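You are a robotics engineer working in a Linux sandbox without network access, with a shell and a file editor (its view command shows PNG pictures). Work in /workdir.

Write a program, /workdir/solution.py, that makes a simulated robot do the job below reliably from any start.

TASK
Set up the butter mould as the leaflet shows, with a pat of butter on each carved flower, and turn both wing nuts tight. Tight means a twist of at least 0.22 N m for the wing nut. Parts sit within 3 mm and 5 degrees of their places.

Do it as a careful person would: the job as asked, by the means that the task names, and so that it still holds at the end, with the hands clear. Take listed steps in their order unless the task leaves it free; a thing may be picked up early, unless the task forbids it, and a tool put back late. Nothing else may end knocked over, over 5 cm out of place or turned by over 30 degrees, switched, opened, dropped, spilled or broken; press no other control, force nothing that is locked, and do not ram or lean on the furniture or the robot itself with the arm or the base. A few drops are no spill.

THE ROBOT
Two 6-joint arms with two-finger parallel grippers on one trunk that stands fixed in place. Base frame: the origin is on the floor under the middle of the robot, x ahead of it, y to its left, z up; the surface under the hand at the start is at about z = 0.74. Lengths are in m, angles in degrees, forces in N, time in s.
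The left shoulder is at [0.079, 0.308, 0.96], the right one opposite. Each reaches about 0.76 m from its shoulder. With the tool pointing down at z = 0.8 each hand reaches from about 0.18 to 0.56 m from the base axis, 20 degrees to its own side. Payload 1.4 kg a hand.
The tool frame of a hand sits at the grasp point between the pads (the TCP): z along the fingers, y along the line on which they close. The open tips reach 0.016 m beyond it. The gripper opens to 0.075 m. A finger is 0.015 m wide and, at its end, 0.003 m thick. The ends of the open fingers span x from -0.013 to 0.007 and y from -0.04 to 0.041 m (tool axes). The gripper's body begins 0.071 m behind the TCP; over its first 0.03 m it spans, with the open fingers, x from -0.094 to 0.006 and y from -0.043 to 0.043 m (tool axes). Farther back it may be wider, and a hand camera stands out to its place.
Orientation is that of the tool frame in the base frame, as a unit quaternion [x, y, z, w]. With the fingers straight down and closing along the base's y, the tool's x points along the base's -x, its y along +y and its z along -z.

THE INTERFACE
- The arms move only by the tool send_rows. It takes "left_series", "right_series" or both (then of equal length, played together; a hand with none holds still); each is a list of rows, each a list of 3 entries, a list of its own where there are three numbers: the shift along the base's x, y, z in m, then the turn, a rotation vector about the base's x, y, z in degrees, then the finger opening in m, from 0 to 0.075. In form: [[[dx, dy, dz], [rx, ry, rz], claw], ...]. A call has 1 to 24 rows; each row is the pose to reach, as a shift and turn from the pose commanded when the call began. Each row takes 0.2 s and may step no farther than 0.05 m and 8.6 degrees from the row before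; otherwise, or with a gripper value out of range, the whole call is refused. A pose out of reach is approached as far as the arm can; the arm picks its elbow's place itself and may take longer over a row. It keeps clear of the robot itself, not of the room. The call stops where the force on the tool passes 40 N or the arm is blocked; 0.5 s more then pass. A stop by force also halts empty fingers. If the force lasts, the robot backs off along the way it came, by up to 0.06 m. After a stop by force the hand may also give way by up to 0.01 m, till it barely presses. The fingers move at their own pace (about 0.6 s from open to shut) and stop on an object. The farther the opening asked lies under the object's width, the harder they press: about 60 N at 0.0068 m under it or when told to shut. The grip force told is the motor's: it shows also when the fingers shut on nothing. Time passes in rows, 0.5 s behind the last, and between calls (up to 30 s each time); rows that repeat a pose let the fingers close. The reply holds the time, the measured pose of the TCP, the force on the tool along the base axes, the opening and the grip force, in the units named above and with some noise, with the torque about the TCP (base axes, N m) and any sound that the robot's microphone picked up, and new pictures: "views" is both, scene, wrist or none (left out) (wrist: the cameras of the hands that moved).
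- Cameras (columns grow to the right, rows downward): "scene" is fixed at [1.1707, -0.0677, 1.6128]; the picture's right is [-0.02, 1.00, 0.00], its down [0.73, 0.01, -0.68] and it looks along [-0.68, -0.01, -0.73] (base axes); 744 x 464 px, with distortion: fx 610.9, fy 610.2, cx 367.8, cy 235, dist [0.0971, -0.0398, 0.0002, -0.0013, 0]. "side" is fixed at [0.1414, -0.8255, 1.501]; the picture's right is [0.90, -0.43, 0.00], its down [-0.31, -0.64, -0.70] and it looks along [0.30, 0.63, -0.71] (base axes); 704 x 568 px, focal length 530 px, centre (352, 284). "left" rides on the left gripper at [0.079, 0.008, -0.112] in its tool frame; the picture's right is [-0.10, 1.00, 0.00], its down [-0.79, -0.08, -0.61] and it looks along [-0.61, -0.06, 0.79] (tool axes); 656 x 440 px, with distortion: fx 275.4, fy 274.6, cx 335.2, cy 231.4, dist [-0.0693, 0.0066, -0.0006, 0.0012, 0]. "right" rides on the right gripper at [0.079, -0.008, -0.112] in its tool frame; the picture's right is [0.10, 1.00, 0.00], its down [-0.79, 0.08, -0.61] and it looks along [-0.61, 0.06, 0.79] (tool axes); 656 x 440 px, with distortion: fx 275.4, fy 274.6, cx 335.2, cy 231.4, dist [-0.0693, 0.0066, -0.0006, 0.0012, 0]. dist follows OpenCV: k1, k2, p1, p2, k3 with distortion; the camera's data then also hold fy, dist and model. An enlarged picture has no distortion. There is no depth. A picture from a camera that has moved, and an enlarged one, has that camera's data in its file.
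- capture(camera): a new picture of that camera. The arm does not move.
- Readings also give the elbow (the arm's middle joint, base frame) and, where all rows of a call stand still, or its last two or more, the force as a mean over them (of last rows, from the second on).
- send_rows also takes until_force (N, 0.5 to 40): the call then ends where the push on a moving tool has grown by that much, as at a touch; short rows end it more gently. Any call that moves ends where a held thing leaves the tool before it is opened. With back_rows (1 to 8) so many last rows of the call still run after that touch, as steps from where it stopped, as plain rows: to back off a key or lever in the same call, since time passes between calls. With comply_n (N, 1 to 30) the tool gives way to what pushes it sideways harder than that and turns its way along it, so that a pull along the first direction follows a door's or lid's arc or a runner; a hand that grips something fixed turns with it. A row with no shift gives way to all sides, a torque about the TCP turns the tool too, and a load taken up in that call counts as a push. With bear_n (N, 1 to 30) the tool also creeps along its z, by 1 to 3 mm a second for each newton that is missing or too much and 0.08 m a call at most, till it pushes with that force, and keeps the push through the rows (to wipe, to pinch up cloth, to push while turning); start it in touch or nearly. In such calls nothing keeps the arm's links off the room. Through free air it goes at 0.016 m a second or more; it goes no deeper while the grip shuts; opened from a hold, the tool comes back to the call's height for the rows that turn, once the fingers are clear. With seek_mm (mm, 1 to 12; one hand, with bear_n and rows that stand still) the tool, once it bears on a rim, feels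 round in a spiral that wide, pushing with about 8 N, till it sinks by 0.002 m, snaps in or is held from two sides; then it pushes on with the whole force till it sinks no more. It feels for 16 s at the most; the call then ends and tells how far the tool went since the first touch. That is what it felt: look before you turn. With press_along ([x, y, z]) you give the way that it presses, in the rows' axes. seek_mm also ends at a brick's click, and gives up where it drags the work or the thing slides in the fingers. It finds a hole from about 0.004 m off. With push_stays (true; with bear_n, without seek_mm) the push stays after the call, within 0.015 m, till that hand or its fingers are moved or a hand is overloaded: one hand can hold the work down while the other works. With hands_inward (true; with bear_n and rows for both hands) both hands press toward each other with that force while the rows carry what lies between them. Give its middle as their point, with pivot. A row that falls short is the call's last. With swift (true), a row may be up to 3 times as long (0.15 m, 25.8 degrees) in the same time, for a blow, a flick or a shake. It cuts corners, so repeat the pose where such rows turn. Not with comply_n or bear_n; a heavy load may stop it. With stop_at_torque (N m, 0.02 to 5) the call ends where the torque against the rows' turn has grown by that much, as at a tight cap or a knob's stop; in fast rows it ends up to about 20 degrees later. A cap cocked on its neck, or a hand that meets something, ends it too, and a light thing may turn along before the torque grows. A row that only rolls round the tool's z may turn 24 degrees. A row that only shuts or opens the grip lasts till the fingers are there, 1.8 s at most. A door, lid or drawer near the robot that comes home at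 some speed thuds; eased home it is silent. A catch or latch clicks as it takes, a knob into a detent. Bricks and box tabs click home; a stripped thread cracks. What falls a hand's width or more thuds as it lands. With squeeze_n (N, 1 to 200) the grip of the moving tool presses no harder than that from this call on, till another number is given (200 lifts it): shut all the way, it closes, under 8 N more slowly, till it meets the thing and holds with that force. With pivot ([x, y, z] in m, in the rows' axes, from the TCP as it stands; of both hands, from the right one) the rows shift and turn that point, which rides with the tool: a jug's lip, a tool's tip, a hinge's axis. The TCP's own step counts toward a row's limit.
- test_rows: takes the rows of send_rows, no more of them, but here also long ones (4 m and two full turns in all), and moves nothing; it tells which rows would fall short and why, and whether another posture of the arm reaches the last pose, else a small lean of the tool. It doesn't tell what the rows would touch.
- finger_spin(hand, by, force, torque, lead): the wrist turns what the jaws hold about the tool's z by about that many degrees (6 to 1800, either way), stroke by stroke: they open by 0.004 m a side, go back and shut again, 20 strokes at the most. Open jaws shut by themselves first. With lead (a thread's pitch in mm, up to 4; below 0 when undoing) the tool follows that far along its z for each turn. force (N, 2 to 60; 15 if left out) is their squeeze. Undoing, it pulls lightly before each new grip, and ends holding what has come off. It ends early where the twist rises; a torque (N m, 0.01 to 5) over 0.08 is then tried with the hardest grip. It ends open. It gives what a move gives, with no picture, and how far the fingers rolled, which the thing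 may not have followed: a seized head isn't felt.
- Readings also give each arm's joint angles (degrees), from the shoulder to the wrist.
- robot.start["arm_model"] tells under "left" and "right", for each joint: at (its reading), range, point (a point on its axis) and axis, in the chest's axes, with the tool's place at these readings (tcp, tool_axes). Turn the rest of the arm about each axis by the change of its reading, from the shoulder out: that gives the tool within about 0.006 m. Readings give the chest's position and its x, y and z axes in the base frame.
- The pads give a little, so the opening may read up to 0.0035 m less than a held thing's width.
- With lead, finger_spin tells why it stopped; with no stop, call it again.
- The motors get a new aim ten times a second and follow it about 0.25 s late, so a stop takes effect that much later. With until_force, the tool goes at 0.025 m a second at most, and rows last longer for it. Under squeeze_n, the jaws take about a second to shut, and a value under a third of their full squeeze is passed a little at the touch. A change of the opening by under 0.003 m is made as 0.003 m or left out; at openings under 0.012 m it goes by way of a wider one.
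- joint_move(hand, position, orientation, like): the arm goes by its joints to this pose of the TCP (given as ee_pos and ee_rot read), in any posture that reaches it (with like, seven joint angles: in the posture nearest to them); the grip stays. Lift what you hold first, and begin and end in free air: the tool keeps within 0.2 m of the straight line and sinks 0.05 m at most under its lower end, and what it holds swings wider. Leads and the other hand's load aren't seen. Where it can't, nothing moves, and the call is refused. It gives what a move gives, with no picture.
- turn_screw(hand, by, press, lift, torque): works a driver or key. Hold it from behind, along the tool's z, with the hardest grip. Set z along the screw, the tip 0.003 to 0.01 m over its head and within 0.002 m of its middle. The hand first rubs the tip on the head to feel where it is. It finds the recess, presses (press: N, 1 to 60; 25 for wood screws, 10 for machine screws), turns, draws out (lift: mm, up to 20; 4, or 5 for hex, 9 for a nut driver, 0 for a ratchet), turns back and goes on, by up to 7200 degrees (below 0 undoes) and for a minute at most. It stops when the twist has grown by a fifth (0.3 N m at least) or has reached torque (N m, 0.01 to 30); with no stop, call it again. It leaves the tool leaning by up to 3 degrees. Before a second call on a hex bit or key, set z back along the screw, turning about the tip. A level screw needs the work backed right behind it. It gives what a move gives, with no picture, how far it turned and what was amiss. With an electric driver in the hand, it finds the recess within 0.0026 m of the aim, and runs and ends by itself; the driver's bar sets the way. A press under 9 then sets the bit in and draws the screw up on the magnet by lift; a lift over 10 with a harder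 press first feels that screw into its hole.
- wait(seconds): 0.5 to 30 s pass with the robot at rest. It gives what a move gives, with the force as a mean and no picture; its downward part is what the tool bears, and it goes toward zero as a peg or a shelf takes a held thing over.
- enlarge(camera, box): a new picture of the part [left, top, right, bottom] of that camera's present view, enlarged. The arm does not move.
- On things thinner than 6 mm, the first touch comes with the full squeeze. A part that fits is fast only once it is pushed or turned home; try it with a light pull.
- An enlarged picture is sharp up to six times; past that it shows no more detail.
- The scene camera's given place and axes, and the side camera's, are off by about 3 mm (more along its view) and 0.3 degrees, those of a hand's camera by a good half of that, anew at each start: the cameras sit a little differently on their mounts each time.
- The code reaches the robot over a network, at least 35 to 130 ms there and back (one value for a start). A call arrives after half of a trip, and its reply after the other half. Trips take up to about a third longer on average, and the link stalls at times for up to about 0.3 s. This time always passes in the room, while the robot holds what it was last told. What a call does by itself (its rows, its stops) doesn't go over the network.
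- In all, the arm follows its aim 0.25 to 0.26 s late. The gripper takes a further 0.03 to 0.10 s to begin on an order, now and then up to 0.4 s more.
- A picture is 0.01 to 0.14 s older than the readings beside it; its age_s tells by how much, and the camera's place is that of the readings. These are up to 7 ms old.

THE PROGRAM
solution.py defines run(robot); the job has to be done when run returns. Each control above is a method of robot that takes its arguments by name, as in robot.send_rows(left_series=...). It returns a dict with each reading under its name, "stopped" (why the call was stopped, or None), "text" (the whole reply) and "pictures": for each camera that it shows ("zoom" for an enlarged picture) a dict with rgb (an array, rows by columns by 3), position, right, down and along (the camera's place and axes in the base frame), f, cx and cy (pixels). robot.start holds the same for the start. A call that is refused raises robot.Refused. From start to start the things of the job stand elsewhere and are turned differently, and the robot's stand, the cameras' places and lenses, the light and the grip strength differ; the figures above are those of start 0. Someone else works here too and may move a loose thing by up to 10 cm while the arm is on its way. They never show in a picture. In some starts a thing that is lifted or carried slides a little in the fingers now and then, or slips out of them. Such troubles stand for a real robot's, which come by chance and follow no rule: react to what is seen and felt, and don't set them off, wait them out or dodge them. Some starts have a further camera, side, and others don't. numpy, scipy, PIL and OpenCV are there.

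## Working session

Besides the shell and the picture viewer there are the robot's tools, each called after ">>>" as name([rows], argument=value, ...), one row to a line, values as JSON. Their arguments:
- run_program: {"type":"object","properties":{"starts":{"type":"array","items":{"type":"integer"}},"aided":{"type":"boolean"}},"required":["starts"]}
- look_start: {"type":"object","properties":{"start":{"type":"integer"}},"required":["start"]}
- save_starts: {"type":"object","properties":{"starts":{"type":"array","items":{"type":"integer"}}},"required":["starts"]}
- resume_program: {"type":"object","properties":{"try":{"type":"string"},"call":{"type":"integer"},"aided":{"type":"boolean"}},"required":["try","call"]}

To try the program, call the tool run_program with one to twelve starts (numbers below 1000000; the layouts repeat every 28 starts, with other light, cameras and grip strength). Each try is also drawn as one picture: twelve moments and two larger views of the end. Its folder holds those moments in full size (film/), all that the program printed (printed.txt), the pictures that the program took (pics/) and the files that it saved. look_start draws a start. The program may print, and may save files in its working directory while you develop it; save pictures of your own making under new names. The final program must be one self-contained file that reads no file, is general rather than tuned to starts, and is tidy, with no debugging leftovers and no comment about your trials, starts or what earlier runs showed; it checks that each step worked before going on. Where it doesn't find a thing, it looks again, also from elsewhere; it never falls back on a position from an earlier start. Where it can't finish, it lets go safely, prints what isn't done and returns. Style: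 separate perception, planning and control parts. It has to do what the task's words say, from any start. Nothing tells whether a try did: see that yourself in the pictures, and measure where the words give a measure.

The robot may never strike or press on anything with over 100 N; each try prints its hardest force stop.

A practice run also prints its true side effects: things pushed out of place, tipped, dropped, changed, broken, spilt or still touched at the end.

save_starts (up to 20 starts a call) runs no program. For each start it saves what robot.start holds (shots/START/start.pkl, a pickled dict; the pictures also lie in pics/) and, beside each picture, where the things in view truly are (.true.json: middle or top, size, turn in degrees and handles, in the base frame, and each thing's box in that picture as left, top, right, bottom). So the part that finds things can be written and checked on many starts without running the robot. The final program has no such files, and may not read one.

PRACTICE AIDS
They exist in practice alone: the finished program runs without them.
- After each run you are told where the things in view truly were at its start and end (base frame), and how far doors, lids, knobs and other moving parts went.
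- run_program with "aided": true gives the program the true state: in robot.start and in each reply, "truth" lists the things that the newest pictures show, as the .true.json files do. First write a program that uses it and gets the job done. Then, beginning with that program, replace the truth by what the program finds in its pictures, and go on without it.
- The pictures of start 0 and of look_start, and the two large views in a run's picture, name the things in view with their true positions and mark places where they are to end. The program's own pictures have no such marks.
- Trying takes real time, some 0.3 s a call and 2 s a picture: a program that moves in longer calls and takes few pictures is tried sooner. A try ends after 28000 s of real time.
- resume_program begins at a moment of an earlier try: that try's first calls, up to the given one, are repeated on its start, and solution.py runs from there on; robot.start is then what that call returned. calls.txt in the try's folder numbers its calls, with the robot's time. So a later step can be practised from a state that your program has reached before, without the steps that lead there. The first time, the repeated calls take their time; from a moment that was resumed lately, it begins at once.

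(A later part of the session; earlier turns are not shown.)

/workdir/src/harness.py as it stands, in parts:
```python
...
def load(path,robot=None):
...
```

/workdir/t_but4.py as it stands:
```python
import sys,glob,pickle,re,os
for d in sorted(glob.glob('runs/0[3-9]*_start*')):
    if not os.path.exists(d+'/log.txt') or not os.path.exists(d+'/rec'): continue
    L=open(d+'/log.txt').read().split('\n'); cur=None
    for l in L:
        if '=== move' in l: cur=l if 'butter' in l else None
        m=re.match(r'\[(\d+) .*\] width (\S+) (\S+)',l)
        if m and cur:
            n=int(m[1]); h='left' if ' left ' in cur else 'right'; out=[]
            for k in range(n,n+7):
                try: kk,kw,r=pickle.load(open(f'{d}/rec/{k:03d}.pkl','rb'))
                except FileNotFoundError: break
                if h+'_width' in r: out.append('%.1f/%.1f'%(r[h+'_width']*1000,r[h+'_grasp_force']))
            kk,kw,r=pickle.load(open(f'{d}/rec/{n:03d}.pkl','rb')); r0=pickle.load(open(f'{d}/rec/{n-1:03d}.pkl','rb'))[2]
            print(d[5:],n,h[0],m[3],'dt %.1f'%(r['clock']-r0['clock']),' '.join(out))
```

```bash
cd /workdir; grep -n "TROUBLE" runs/066_*/log.txt | cut -c1-170; awk '/=== move butter/{p=1} /=== move pressing/{if(p)exit} p' runs/066_start66/log.txt | grep -v ^CK | cut -c1-200; python t_but4.py | grep "^066"
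```

```text
runs/066_start42/log.txt:66:[121] TROUBLE the part has left the fingers
runs/066_start42/log.txt:135:[206] TROUBLE stopped in row 2 (right hand): the held thing left the tool; the commanded pose is now the measured one
runs/066_start42/log.txt:158:[229] TROUBLE the butter pat is not where it should be
runs/066_start63/log.txt:144:[214] TROUBLE stopped in row 2 (right hand): the held thing left the tool; the commanded pose is now the measured one
runs/066_start65/log.txt:17:[43] TROUBLE the part has left the fingers
runs/066_start65/log.txt:140:[206] TROUBLE stopped in row 14 (right hand): the held thing left the tool; the commanded pose is now the measured one
runs/066_start65/log.txt:153:[216] TROUBLE stopped in row 3 (right hand): the held thing left the tool; the commanded pose is now the measured one
runs/066_start65/log.txt:162:[225] TROUBLE stopped in row 2 (right hand): the held thing left the tool; the commanded pose is now the measured one
runs/066_start66/log.txt:5:[14] TROUBLE the wing nut is not where it should be
runs/066_start66/log.txt:136:[211] TROUBLE stopped in row 2 (right hand): the held thing left the tool; the commanded pose is now the measured one
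runs/066_start66/log.txt:165:[243] TROUBLE the grip on the butter pat failed
[206 505s] === move butter pat right cost 0.0 lean 10 w 44 [397.5 -296.3 747.2] -> [371.3 4.3 798.2] True 
[210 516s] grasp miss [0.4 0.6 -1.1] [-0.1 0.5 0.3]
  [211] STOP stopped in row 2 (right hand): the held thing left the tool; the commanded pose is now the measured one
  [211] > stopped in row 2 (right hand): the held thing left the tool; the commanded pose is now the measured one
[211] TROUBLE stopped in row 2 (right hand): the held thing left the tool; the commanded pose is now the measured one
Trouble: stopped in row 2 (right hand): the held thing left the tool; the commanded pose is now the measured one
[214 521s] spot butter pat was [397.4 -296.2 747.1] ('q 0.66 share 0.48', '[397.3 -294.8 746.8]', 4, 2) [([0.401, -0.21, 0.762], 2.0, 0), ([0.404, -0.295, 0.762], 3.0, 0)]
[215 521s] spot butter pat was [397.1 -296.3 747.1] ('q 0.64 share 0.53', '[396.4 -293.1 747.2]', 3, 1) [([0.401, -0.21, 0.762], 2.0, 0), ([0.404, -0.295, 0.762], 3.0, 0)]
[215 521s] === move butter pat right cost 0.0 lean 10 w 44 [394.1 -210.5 747.1] -> [371.1 4.1 798.2] True 
[218 532s] grasp miss [-0.9 -0.4 -0.7] [-0.2 -0.0 0.1]
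[219 534s] width 42.1 44.0
[222 542s] align [-1.4 -1.8 47.5] [-0.1 -0.2 -0.3]
[223 542s] glance side butte 0.88/120 base 0.97/416 | bad: []
[225 545s] align [0.0 0.8 40.5] [0.4 -0.1 0.1]
[226 548s] look r butte 0.94/70 base 0.96/157 | bad: ['carve']
[227 548s] glance side butte 0.88/54 base 0.94/539 | bad: []
[227 548s] down [-0.0 0.0 31.7] [0.2 -0.1 0.2] entry 38 cmd 31 F [-0.5 0.1 -0.6] off [0.0 0.0 0.0] T z68 t1
[229 550s] glance side butte 0.90/47 base 0.90/624 | bad: []
[229 550s] down [0.0 -0.1 21.8] [0.2 -0.3 -0.2] entry 0 cmd 0 F [1.4 -0.4 1.4] off [0.0 0.0 0.0] T z58 t1
[232 554s] glance side butte 1.00/58 base 0.89/692 | bad: []
[232 554s] tap (1.0, 58.0) (np.float64(0.0002475724096016804), np.float64(0.00031829022531993604))
[232 554s] placed [-1.9 1.2 -0.8] [-0.1 -0.1 0.1]
    truth [0.377, 0.001, 0.79] 90.0 0 [0.776, 0.804] est [369.2 1.8 789.4] 90.0
[232 554s] === move butter pat right cost 0.7 lean 30 w 44 [397.2 -293.5 746.9] -> [370.7 81.8 798.2] True 
[233 559s] look r butte 0.62/93 | bad: []
[234 561s] look r butte 0.62/100 | bad: []
[235 562s] look r butte 0.62/102 | bad: []
[236 563s] look r butte 0.67/94 | bad: []
[237 565s] grasp miss [-0.1 0.5 -0.6] [0.3 -0.1 -0.4]
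[243 571s] width 49.0 44.0
[243] TROUBLE the grip on the butter pat failed
Trouble: the grip on the butter pat failed
[246 574s] spot butter pat was [397.0 -299.0 747.1] ('q 0.59 share 0.48', '[397.1 -296.9 746.7]', 4, 2) [([0.377, 0.001, 0.79], 90.0, 0), ([0.404, -0.297, 0.762], 2.0, 0)]
[247 574s] spot butter pat was [396.8 -299.0 747.1] ('q 0.65 share 0.54', '[395.8 -294.7 747.0]', 3, 2) [([0.377, 0.001, 0.79], 90.0, 0), ([0.404, -0.297, 0.762], 2.0, 0)]
[247 574s] === move butter pat right cost 1.6 lean 20 w 64 [395.8 -294.7 747.0] -> [370.9 81.8 798.3] True 
[248 581s] look r butte 0.64/89 | bad: []
[249 583s] look r butte 0.63/102 | bad: []
[250 585s] look r butte 0.64/111 | bad: []
[250 585s] grasp miss [-0.9 -0.7 0.1] [-0.2 0.0 -0.0]
[251 586s] width 61.0 64.0
[254 594s] align [-2.8 -1.3 44.5] [0.2 0.5 0.0]
[255 594s] glance side butte 0.47/195 base 0.96/449 | bad: ['butte']
[255 594s] glance again 0.51 0.47 butte 0.34/120 base 0.94/270 | bad: ['butte']
[258 602s] align [-1.7 -1.7 42.2] [0.1 0.2 -0.3]
[260 605s] glance side butte 0.26/126 base 0.93/559 | bad: ['butte']
[260 605s] glance again 0.53 0.55 butte 0.31/138 base 0.96/277 | bad: ['butte']
[260 605s] down [-1.2 -0.8 32.3] [0.0 0.0 -0.3] entry 38 cmd 31 F [-0.8 -1.1 0.0] off [0.0 0.0 0.0] T z69 t6
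[262 610s] glance side butte 0.83/110 base 0.91/623 | bad: []
[262 610s] down [-1.0 2.0 25.0] [-2.9 0.5 -1.2] entry 0 cmd 0 F [0.0 0.6 -0.8] off [0.0 0.0 0.0] T z60 t6
[265 614s] glance side butte 0.88/71 base 0.89/683 | bad: []
[265 614s] tap (0.8783846588688999, 71.0) (np.float64(0.002122100858468031), np.float64(-0.00289049050739369))
[265 614s] look r butte 0.00/0 base 0.97/225 | bad: []
[265 614s] placed [0.2 -1.4 -3.4] [0.3 -0.7 -1.2]
    truth [0.381, 0.08, 0.79] 89.0 0 [0.776, 0.804] est [372.6 81.5 786.9] 88.6
066_start42 190 r 44.0 dt 1.5 41.8/5.1 41.8/5.4 41.8/4.9 41.8/5.2 41.8/4.7 41.8/5.1
066_start42 214 r 44.0 dt 1.3 42.2/4.3 42.2/4.7 42.2/4.0 42.2/4.3 42.2/4.5 42.2/4.1
066_start63 222 r 44.0 dt 1.2 42.2/4.2 42.2/4.8 42.2/4.1 42.2/4.5 42.2/4.0 42.2/4.0
066_start63 243 r 44.0 dt 1.1 42.0/4.4 42.0/4.7 42.0/4.2 42.0/4.9 42.0/4.5 42.0/4.4
066_start65 186 r 44.0 dt 1.5 41.8/4.6 41.8/4.8 41.8/4.8 41.8/5.0 41.8/4.4 41.8/5.1
066_start65 204 r 44.0 dt 1.4 41.8/6.2 41.8/6.2 41.6/6.3 41.6/6.2 41.6/5.9 41.6/5.5
066_start65 233 r 64.0 dt 1.2 60.9/5.4 60.9/5.1 60.9/5.0 60.9/5.6 60.9/5.0 60.9/5.3
066_start66 219 r 44.0 dt 1.6 42.1/5.0 42.1/4.3 42.1/4.8 42.1/4.0 42.1/3.7 42.1/4.5
066_start66 243 r 44.0 dt 1.0 49.0/0.0 61.2/0.1 61.2/0.1 75.0/0.0 75.0/0.1
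066_start66 251 r 64.0 dt 1.4 61.0/5.1 61.0/5.1 61.0/5.4 61.0/5.4 61.0/5.0 61.0/5.1
```

```bash
cd /workdir && python - <<'E'
import pickle,glob
for run,a,b in (('066_start66',209,214),('066_start66',237,244),('066_start63',212,217),('066_start42',204,209),('066_start65',203,209),('066_start65',214,218),('066_start65',223,228)):
    print(run); c=0
    for n in range(a,b):
        k,kw,r=pickle.load(open(f'runs/{run}/rec/{n:03d}.pkl','rb'))
        if k!='send_rows': print(n,k); continue
        s=kw.get('right_series') or kw.get('left_series')
        tr=[(t['centre'],t['tilt']) for t in r.get('truth') or [] if t['name']=='butter pat']
        print(n,len(s),'%.1f'%(s[-1][2]*1e3),kw.get('squeeze_n'),'w %.1f'%(r['right_width']*1e3),'g',r['right_grasp_force'],'dt %.1f'%(r['clock']-c),r['right_force'],r['stopped'] and r['stopped'][:17],tr if n==a or r['pictures'] else ''); c=r['clock']
E
awk '/=== move butter/{p=1} /=== move pressing/{if(p)exit} p' runs/066_start65/log.txt | grep -v "^CK\|^Trouble\|  \[" | cut -c1-200 | sed -n 12,60p
```

```text
066_start66
209 4 61.0 None w 61.0 g 0.0 dt 514.3 [-4.1, -1.5, 0.0] None [([0.401, -0.21, 0.762], 0), ([0.404, -0.296, 0.762], 0)]
210 4 61.0 None w 61.0 g 0.1 dt 1.7 [-0.6, 0.1, -0.1] None [([0.401, -0.21, 0.762], 0), ([0.404, -0.296, 0.762], 0)]
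211 2 41.5 200 w 41.2 g 0.0 dt 1.7 [1.0, -0.4, 0.6] stopped in row 2  
212 2 53.2 None w 53.1 g 0.1 dt 1.5 [0.7, -0.1, -0.5] None 
213 7 53.2 None w 53.1 g 0.1 dt 2.0 [0.3, -0.1, -0.2] None 
066_start66
237 2 61.0 None w 61.0 g 0.0 dt 564.7 [1.1, -0.4, -0.5] None [([0.377, 0.001, 0.79], 0), ([0.404, -0.295, 0.762], 0)]
238 2 41.5 200 w 41.2 g 0.1 dt 1.2 [0.5, -0.2, 0.4] None 
239 1 49.0 None w 49.0 g 0.1 dt 0.8 [-0.7, -0.1, 1.0] None 
240 2 40.4 200 w 40.0 g 0.1 dt 1.2 [0.1, 0.3, 0.6] None 
241 1 49.0 None w 49.0 g 0.1 dt 1.0 [-0.8, 0.9, 0.6] None 
242 2 39.3 200 w 39.1 g 0.0 dt 1.2 [1.0, -0.3, -0.4] None 
243 1 49.0 None w 49.0 g 0.0 dt 1.0 [-0.3, 0.7, -0.3] None 
066_start63
212 4 61.0 None w 60.7 g 0.0 dt 503.8 [-0.7, -0.3, 1.0] None [([0.479, -0.291, 0.762], 0), ([0.468, -0.376, 0.762], 0)]
213 5 61.0 None w 60.7 g 0.1 dt 1.9 [-3.4, 0.6, 0.6] None [([0.479, -0.291, 0.762], 0), ([0.468, -0.376, 0.762], 0)]
214 2 41.5 200 w 41.4 g 7.6 dt 1.3 [0.0, -0.3, 1.5] stopped in row 2  
215 2 53.4 None w 53.5 g 0.1 dt 1.5 [0.7, -0.7, -0.4] None 
216 7 53.4 None w 53.5 g 0.0 dt 2.0 [1.2, -0.2, 0.0] None 
066_start42
204 4 61.0 None w 60.9 g 0.1 dt 494.7 [-0.4, 0.3, 0.1] None [([0.371, -0.085, 0.79], 0), ([0.397, -0.385, 0.762], 0)]
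205 4 61.0 None w 60.9 g 0.0 dt 1.6 [1.1, 1.2, 0.1] None [([0.371, -0.085, 0.79], 0), ([0.397, -0.385, 0.762], 0)]
206 2 41.5 200 w 41.5 g 7.6 dt 1.3 [-1.2, 0.7, 0.9] stopped in row 2  
207 2 53.5 None w 53.4 g 0.0 dt 1.0 [-2.1, 0.3, 0.2] None 
208 7 53.5 None w 53.4 g 0.0 dt 2.0 [1.0, -0.1, -1.1] None 
066_start65
203 2 61.0 None w 60.9 g 0.1 dt 477.9 [1.1, -0.4, -1.5] None [([0.434, -0.234, 0.762], 0), ([0.405, -0.04, 0.79], 0)]
204 2 41.5 200 w 41.8 g 6.2 dt 1.4 [0.0, 0.2, -0.2] None 
205 5 41.5 None w 41.8 g 6.2 dt 1.6 [-0.6, -0.3, -0.6] None [([0.431, -0.235, 0.791], 0), ([0.405, -0.04, 0.79], 0)]
206 21 41.5 None w 41.6 g 6.3 dt 4.2 [-0.3, -0.5, -0.8] stopped in row 14 [([0.432, -0.043, 0.898], 4), ([0.405, -0.04, 0.79], 0)]
207 6 41.5 None w 41.6 g 6.2 dt 1.8 [3.7, 1.7, 0.1] None [([0.407, 0.031, 0.849], 2), ([0.405, -0.04, 0.79], 0)]
208 3 41.5 None w 41.6 g 5.9 dt 1.9 [1.6, 1.6, -1.0] None [([0.403, 0.034, 0.837], 2), ([0.405, -0.04, 0.79], 0)]
066_start65
214 10 41.5 None w 41.6 g 6.2 dt 502.1 [0.7, -0.6, 2.4] None [([0.406, 0.04, 0.827], 2), ([0.405, -0.04, 0.79], 0)]
215 enlarge
216 9 41.5 None w 41.6 g 5.7 dt 2.3 [-0.8, -0.8, -1.0] stopped in row 3  [([0.4, 0.035, 0.83], 2), ([0.405, -0.04, 0.79], 0)]
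217 7 41.5 None w 41.6 g 5.9 dt 2.0 [-1.3, -0.6, -1.5] None 
066_start65
223 4 61.0 None w 60.5 g 0.1 dt 519.2 [0.8, 0.5, 0.8] None [([0.364, -0.456, 0.754], 0), ([0.405, -0.04, 0.79], 0)]
224 5 61.0 None w 60.5 g 0.1 dt 1.8 [-0.6, 1.1, 0.8] None [([0.364, -0.456, 0.754], 0), ([0.405, -0.04, 0.79], 0)]
225 2 41.5 200 w 40.9 g 8.7 dt 1.4 [-0.4, 0.6, 1.1] stopped in row 2  
226 2 52.9 None w 53.0 g 0.1 dt 0.9 [-1.2, 1.3, 0.2] None 
227 7 52.9 None w 53.0 g 0.1 dt 2.0 [0.3, 0.0, -0.9] None 
[198 466s] placed [0.0 1.1 -0.6] [-0.3 0.3 -0.3]
    truth [0.405, -0.04, 0.79] 92.0 0 [0.776, 0.804] est [401.9 -40.9 789.4] 91.9
[198 466s] === move butter pat right cost 0.1 lean 20 w 44 [430.9 -234.8 747.3] -> [400.1 37.0 798.0] True 
[203 478s] grasp miss [-0.1 -0.2 -0.0] [-0.1 -0.3 -0.2]
[204 479s] width 41.8 44.0
[206] TROUBLE stopped in row 14 (right hand): the held thing left the tool; the commanded pose is now the measured one
[208 489s] align [-1.2 0.1 45.3] [0.1 -0.1 -0.1]
[209 489s] glance scene butte 0.59/177 base 0.88/353 | bad: ['butte']
[209 489s] glance again 0.72 0.80 butte 0.87/99 base 0.99/133 | bad: []
[211 495s] align [-0.0 -0.5 40.9] [-0.1 0.1 0.1]
[213 498s] glance scene butte 0.65/79 base 0.84/367 | bad: []
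[213 498s] down [-0.4 1.2 29.2] [-0.1 -2.9 -0.1] entry 38 cmd 31 F [2.2 2.3 -0.4] off [0.0 0.0 0.0] T z64 t2
[215 502s] glance scene butte 0.62/92 base 0.82/325 | bad: []
[215 502s] down [2.4 -2.9 36.3] [-0.5 -1.7 -0.4] entry 38 cmd 31 F [0.7 -0.6 2.4] off [0.3 -0.8 0.1] T z72 t2
[216] TROUBLE stopped in row 3 (right hand): the held thing left the tool; the commanded pose is now the measured one
[219 513s] tilt 0.3
[221 516s] === move butter pat right cost 1.0 lean 30 w 44 [360.7 -457.3 739.1] -> [400.0 36.9 798.0] True 
[224 521s] grasp miss [-0.9 -0.4 0.4] [0.1 0.2 -0.1]
[225] TROUBLE stopped in row 2 (right hand): the held thing left the tool; the commanded pose is now the measured one
[228 525s] spot butter pat was [361.8 -456.5 738.7] ('q 0.83 share 0.89', '[362.9 -460.9 738.5]', 37, 2) [([0.367, -0.46, 0.754], 38.0, 0), ([0.405, -0.04, 0.79], 92.0, 0)]
[228 525s] === move butter pat right cost 1.3 lean 20 w 64 [362.9 -460.9 738.5] -> [400.1 37.0 798.0] True 
[232 534s] grasp miss [-0.9 0.5 -0.0] [0.3 0.1 0.0]
[233 536s] width 60.9 64.0
[236 543s] align [0.1 -0.9 42.6] [0.2 0.9 0.1]
[237 543s] glance scene butte 0.16/160 base 0.88/348 | bad: ['butte']
[237 543s] glance again 0.54 0.75 butte 0.73/121 base 0.97/349 | bad: []
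[238 546s] look r butte 0.76/121 base 0.98/342 | bad: []
[239 548s] look r butte 0.77/121 base 0.97/329 | bad: []
[240 550s] look r butte 0.79/120 base 0.98/330 | bad: []
[240 550s] align [1.9 -2.6 41.4] [-0.0 -0.1 -0.1]
[242 552s] glance scene butte 0.66/62 base 0.87/332 | bad: []
[242 552s] down [1.7 -1.7 31.2] [0.3 -0.1 -0.0] entry 38 cmd 31 F [-1.0 -0.8 0.2] off [0.0 0.0 0.0] T z66 t3
[244 555s] glance scene butte 0.57/53 base 0.89/314 | bad: ['butte']
[244 555s] glance again 0.72 0.82 butte 0.83/75 base 0.99/366 | bad: []
[244 555s] down [2.7 -1.3 25.2] [0.8 -0.7 0.7] entry 0 cmd 0 F [1.1 0.0 -0.2] off [0.0 0.0 0.0] T z60 t3
[247 560s] tap (0.8765266486796401, 81.0) (np.float64(0.00036336528961017703), np.float64(0.0001442741569769498))
[247 560s] placed [0.4 0.5 -0.5] [-0.4 -0.6 -1.0]
    truth [0.402, 0.038, 0.79] 91.0 0 [0.776, 0.804] est [400.0 37.7 789.5] 91.3
```

```bash
cd /workdir && ls && wc -l src/*.py && cat src/control.py
```

```text
build.py
crop.py
dev.py
dev_solution.py
ed.py
lay.py
lint.py
mont.py
pics
replay.py
runs
shots
solution.py
src
start0
sumlog.sh
sv
t_apart.py
t_arms.py
t_ba.py
t_beam.py
t_but.py
t_but2.py
t_but3.py
t_but4.py
t_but5.py
t_cmd.py
t_col.py
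t_dent.py
t_det.py
t_det2.py
t_det3.py
t_dim.py
t_dims.py
t_err.py
t_fail.py
t_far.py
t_fing.py
t_fing2.py
t_fit.py
t_floor.py
t_go.py
t_guard.py
t_guard2.py
t_jerr.py
t_jerr2.py
t_kin.py
t_limb.py
t_look.py
t_loop.py
t_map.py
t_map2.py
t_noise.py
t_nut.py
t_nut2.py
t_open.py
t_pat.py
t_plan.py
t_plan2.py
t_rake.py
t_rows.py
t_slid.py
t_spot.py
t_stuck.py
t_survey.py
t_truth.py
topdown.py
v
   155 src/control.py
    51 src/explore.py
   391 src/finding.py
    96 src/geom.py
   135 src/harness.py
   206 src/job.py
    70 src/kin.py
   491 src/planning.py
   218 src/shapes.py
   669 src/skills.py
    13 src/t_side.py
   303 src/vision.py
   409 src/world.py
  3207 total
from planning import *

# ---------------------------------------------------------------- control

ROW_SHIFT, ROW_TURN, MAX_ROWS = 0.045, 8.4 * DEG, 24
CREEPS_BELOW = 36 * DEG  # With a straighter elbow the hand takes seconds to get to where it is read.


class Trouble(Exception):
    """A step did not go as planned; the job makes things safe, looks again and plans anew."""


class FellShort(Trouble):
    """The arm could not take a pose, and its call ended there."""


class Lag:
    """How far each joint comes to rest from its aim: friction against the last motion, and sag. Learnt on the way."""

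    def __init__(self):
        self.state = np.column_stack([np.array([0.13, 0.3, 0.25, 0.12, 0.2, 0.15]), np.zeros(6)]) * DEG
        self.cov = np.tile(np.diag([0.12 * DEG, 0.2 * DEG]) ** 2, (6, 1, 1))

    def lead(self, motion):
        return self.state[:, 0] * np.tanh(motion / (0.04 * DEG)) + self.state[:, 1]

    def learn(self, motion, travel, lag):
        self.cov[:, 0, 0] += (0.01 * DEG) ** 2
        self.cov[:, 1, 1] += (0.02 * DEG) ** 2 + (0.004 * travel) ** 2
        for j in np.flatnonzero(np.abs(motion) > 0.08 * DEG):
            row = np.array([np.sign(motion[j]), 1])
            gain = self.cov[j] @ row / (row @ self.cov[j] @ row + (0.06 * DEG) ** 2)
            self.state[j] += gain * np.clip(lag[j] - row @ self.state[j], -0.4 * DEG, 0.4 * DEG)
            self.cov[j] -= np.outer(gain, row @ self.cov[j])


def falls_short(reply):
    return "out of reach" in reply["text"]


def check(reply):
    if reply["stopped"]:
        raise Trouble(reply["stopped"])
    if falls_short(reply):
        raise FellShort("a pose is out of reach")


class Arm:
    """Moves one hand by true poses and looks through its camera."""

    def __init__(self, link, world, name):
        self.link, self.world, self.name = link, world, name
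        self.hand = world.hands[name]
        self.kin, self.lag = self.hand.kin, Lag()
        self.aim = self.hand.reading.copy()
        self.opening = min(self.hand.width, OPEN)
        self.picture = self.view = None
        self.adrift = False

    def rows(self, aims):
        return [[d.tolist(), (a / DEG).tolist(), self.opening] for d, a in (pose_gap(self.aim, p) for p in aims)]

    def update(self, reply, aim):
        ended = bool(reply["stopped"]) or falls_short(reply)
        self.aim = self.hand.reading.copy() if ended else aim
        self.adrift |= ended
        self.picture = reply["pictures"].get(self.name)

    def send(self, aims, opening=None, look=False, **options):
        """Plays these commanded poses. Returns whether the torque that was asked for stopped it."""
        self.opening = self.opening if opening is None else float(np.clip(opening, 0, OPEN))
        for first in range(0, len(aims), MAX_ROWS):
            part = aims[first:first + MAX_ROWS]
            if look and first + MAX_ROWS >= len(aims):
                options["views"] = "wrist"
            reply = self.link.send_rows(**{self.name + "_series": self.rows(part)}, **options)
            self.world.take_reading(reply)
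            self.update(reply, part[-1])
            if "torque grew" in (reply["stopped"] or ""):
                return True
            if self.hand.has_lost_load():
                raise Trouble("the part has left the fingers")
            check(reply)
        return False

    def aims(self, tools, pace=1.0):
        """Commanded poses that take the tool through these true poses, straight in joint space, ahead by the lag."""
        aims, aimed, was = [self.aim], self.kin.solve(self.aim)[0], self.hand.joints_for(self.hand.tool)
        for tool, before in zip(tools, [None, *tools]):
            if tool is before:
                aims.append(aims[-1])
                continue
            q = self.hand.joints_for(tool)
            goal, count = q + self.lag.lead(q - was), 1
            while True:
                leg = [aims[-1]] + [self.kin.frames(aimed + (goal - aimed) * i / count)[2] for i in range(1, count + 1)]
                gaps = [pose_gap(a, b) for a, b in zip(leg, leg[1:])]
                over = max(max(norm(d) / ROW_SHIFT, norm(a) / ROW_TURN) for d, a in gaps) / pace
                if over <= 1 or count > 200:
                    break
                count = max(count + 1, int(count * over))
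            aims, aimed, was = aims + leg[1:], goal, q
        return aims[1:]

    def go(self, tools, opening=None, pace=1.0, free=True, **options):
        """Moves through these true poses; `free` says that nothing is touched on the way."""
        before = self.hand.joints_for(self.hand.tool)
        last = self.hand.joints_for(tools[-2]) if len(tools) > 1 else before
        aims = self.aims(tools, pace)
        settling = 14 if self.kin.solve(aims[-1])[0][2] < CREEPS_BELOW else 1
        stopped = self.send(aims + aims[-1:] * settling, opening, **options)
        if free and not stopped:
            now = self.hand.joints_for(self.hand.tool)
            motion = self.hand.joints_for(tools[-1]) - last if len(tools) > 1 else now - before
            likely = self.kin.frames(now + self.lag.lead(motion))[2]
            if self.adrift or (settling == 1 and norm(pose_gap(likely, self.aim)[0]) > 0.012):
                self.aim, self.adrift = likely, False
            elif settling == 1:
                self.lag.learn(motion, np.abs(now - before).max(), self.kin.solve(self.aim)[0] - now)
        return stopped

    def straight(self, tool, step=0.015, start=None):
        """True poses on the straight way to this one, from where the tool is or from `start`."""
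        start = self.hand.tool if start is None else start
        d, a = pose_gap(start, tool)
        count = max(1, math.ceil(max(norm(d) / step, norm(a) / (ROW_TURN * 0.9))))
        return [between(start, tool, i / count) for i in range(1, count + 1)]

    def grip(self, opening, rows=1, **options):
        return self.send([self.aim] * rows, opening, **options)

    def rest(self):
        self.send([self.aim] * 2, look=True)

    def look(self):
        """Fits the model to the picture from where the hand now is."""
        self.view = View(self.picture or self.link.capture(camera=self.name)["pictures"][self.name])
        self.picture = None
        self.world.observe(self.view, self.hand)


def go_together(paths, opening=None, **options):
    """Takes the arms through their true poses, row by row."""
    for arm in paths:
        arm.opening = arm.opening if opening is None else opening
    aims = {arm: arm.aims(tools) for arm, tools in paths.items()}
    count = max(map(len, aims.values()))
    aims = {arm: [rows[len(rows) * i // count] for i in range(count)] + rows[-1:] for arm, rows in aims.items()}
    for first in range(0, count + 1, MAX_ROWS):
        parts = {arm: rows[first:first + MAX_ROWS] for arm, rows in aims.items()}
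        reply = next(iter(aims)).link.send_rows(**{arm.name + "_series": arm.rows(p) for arm, p in parts.items()}, **options)
        next(iter(aims)).world.take_reading(reply)
        for arm, part in parts.items():
            arm.update(reply, part[-1])
        check(reply)
```

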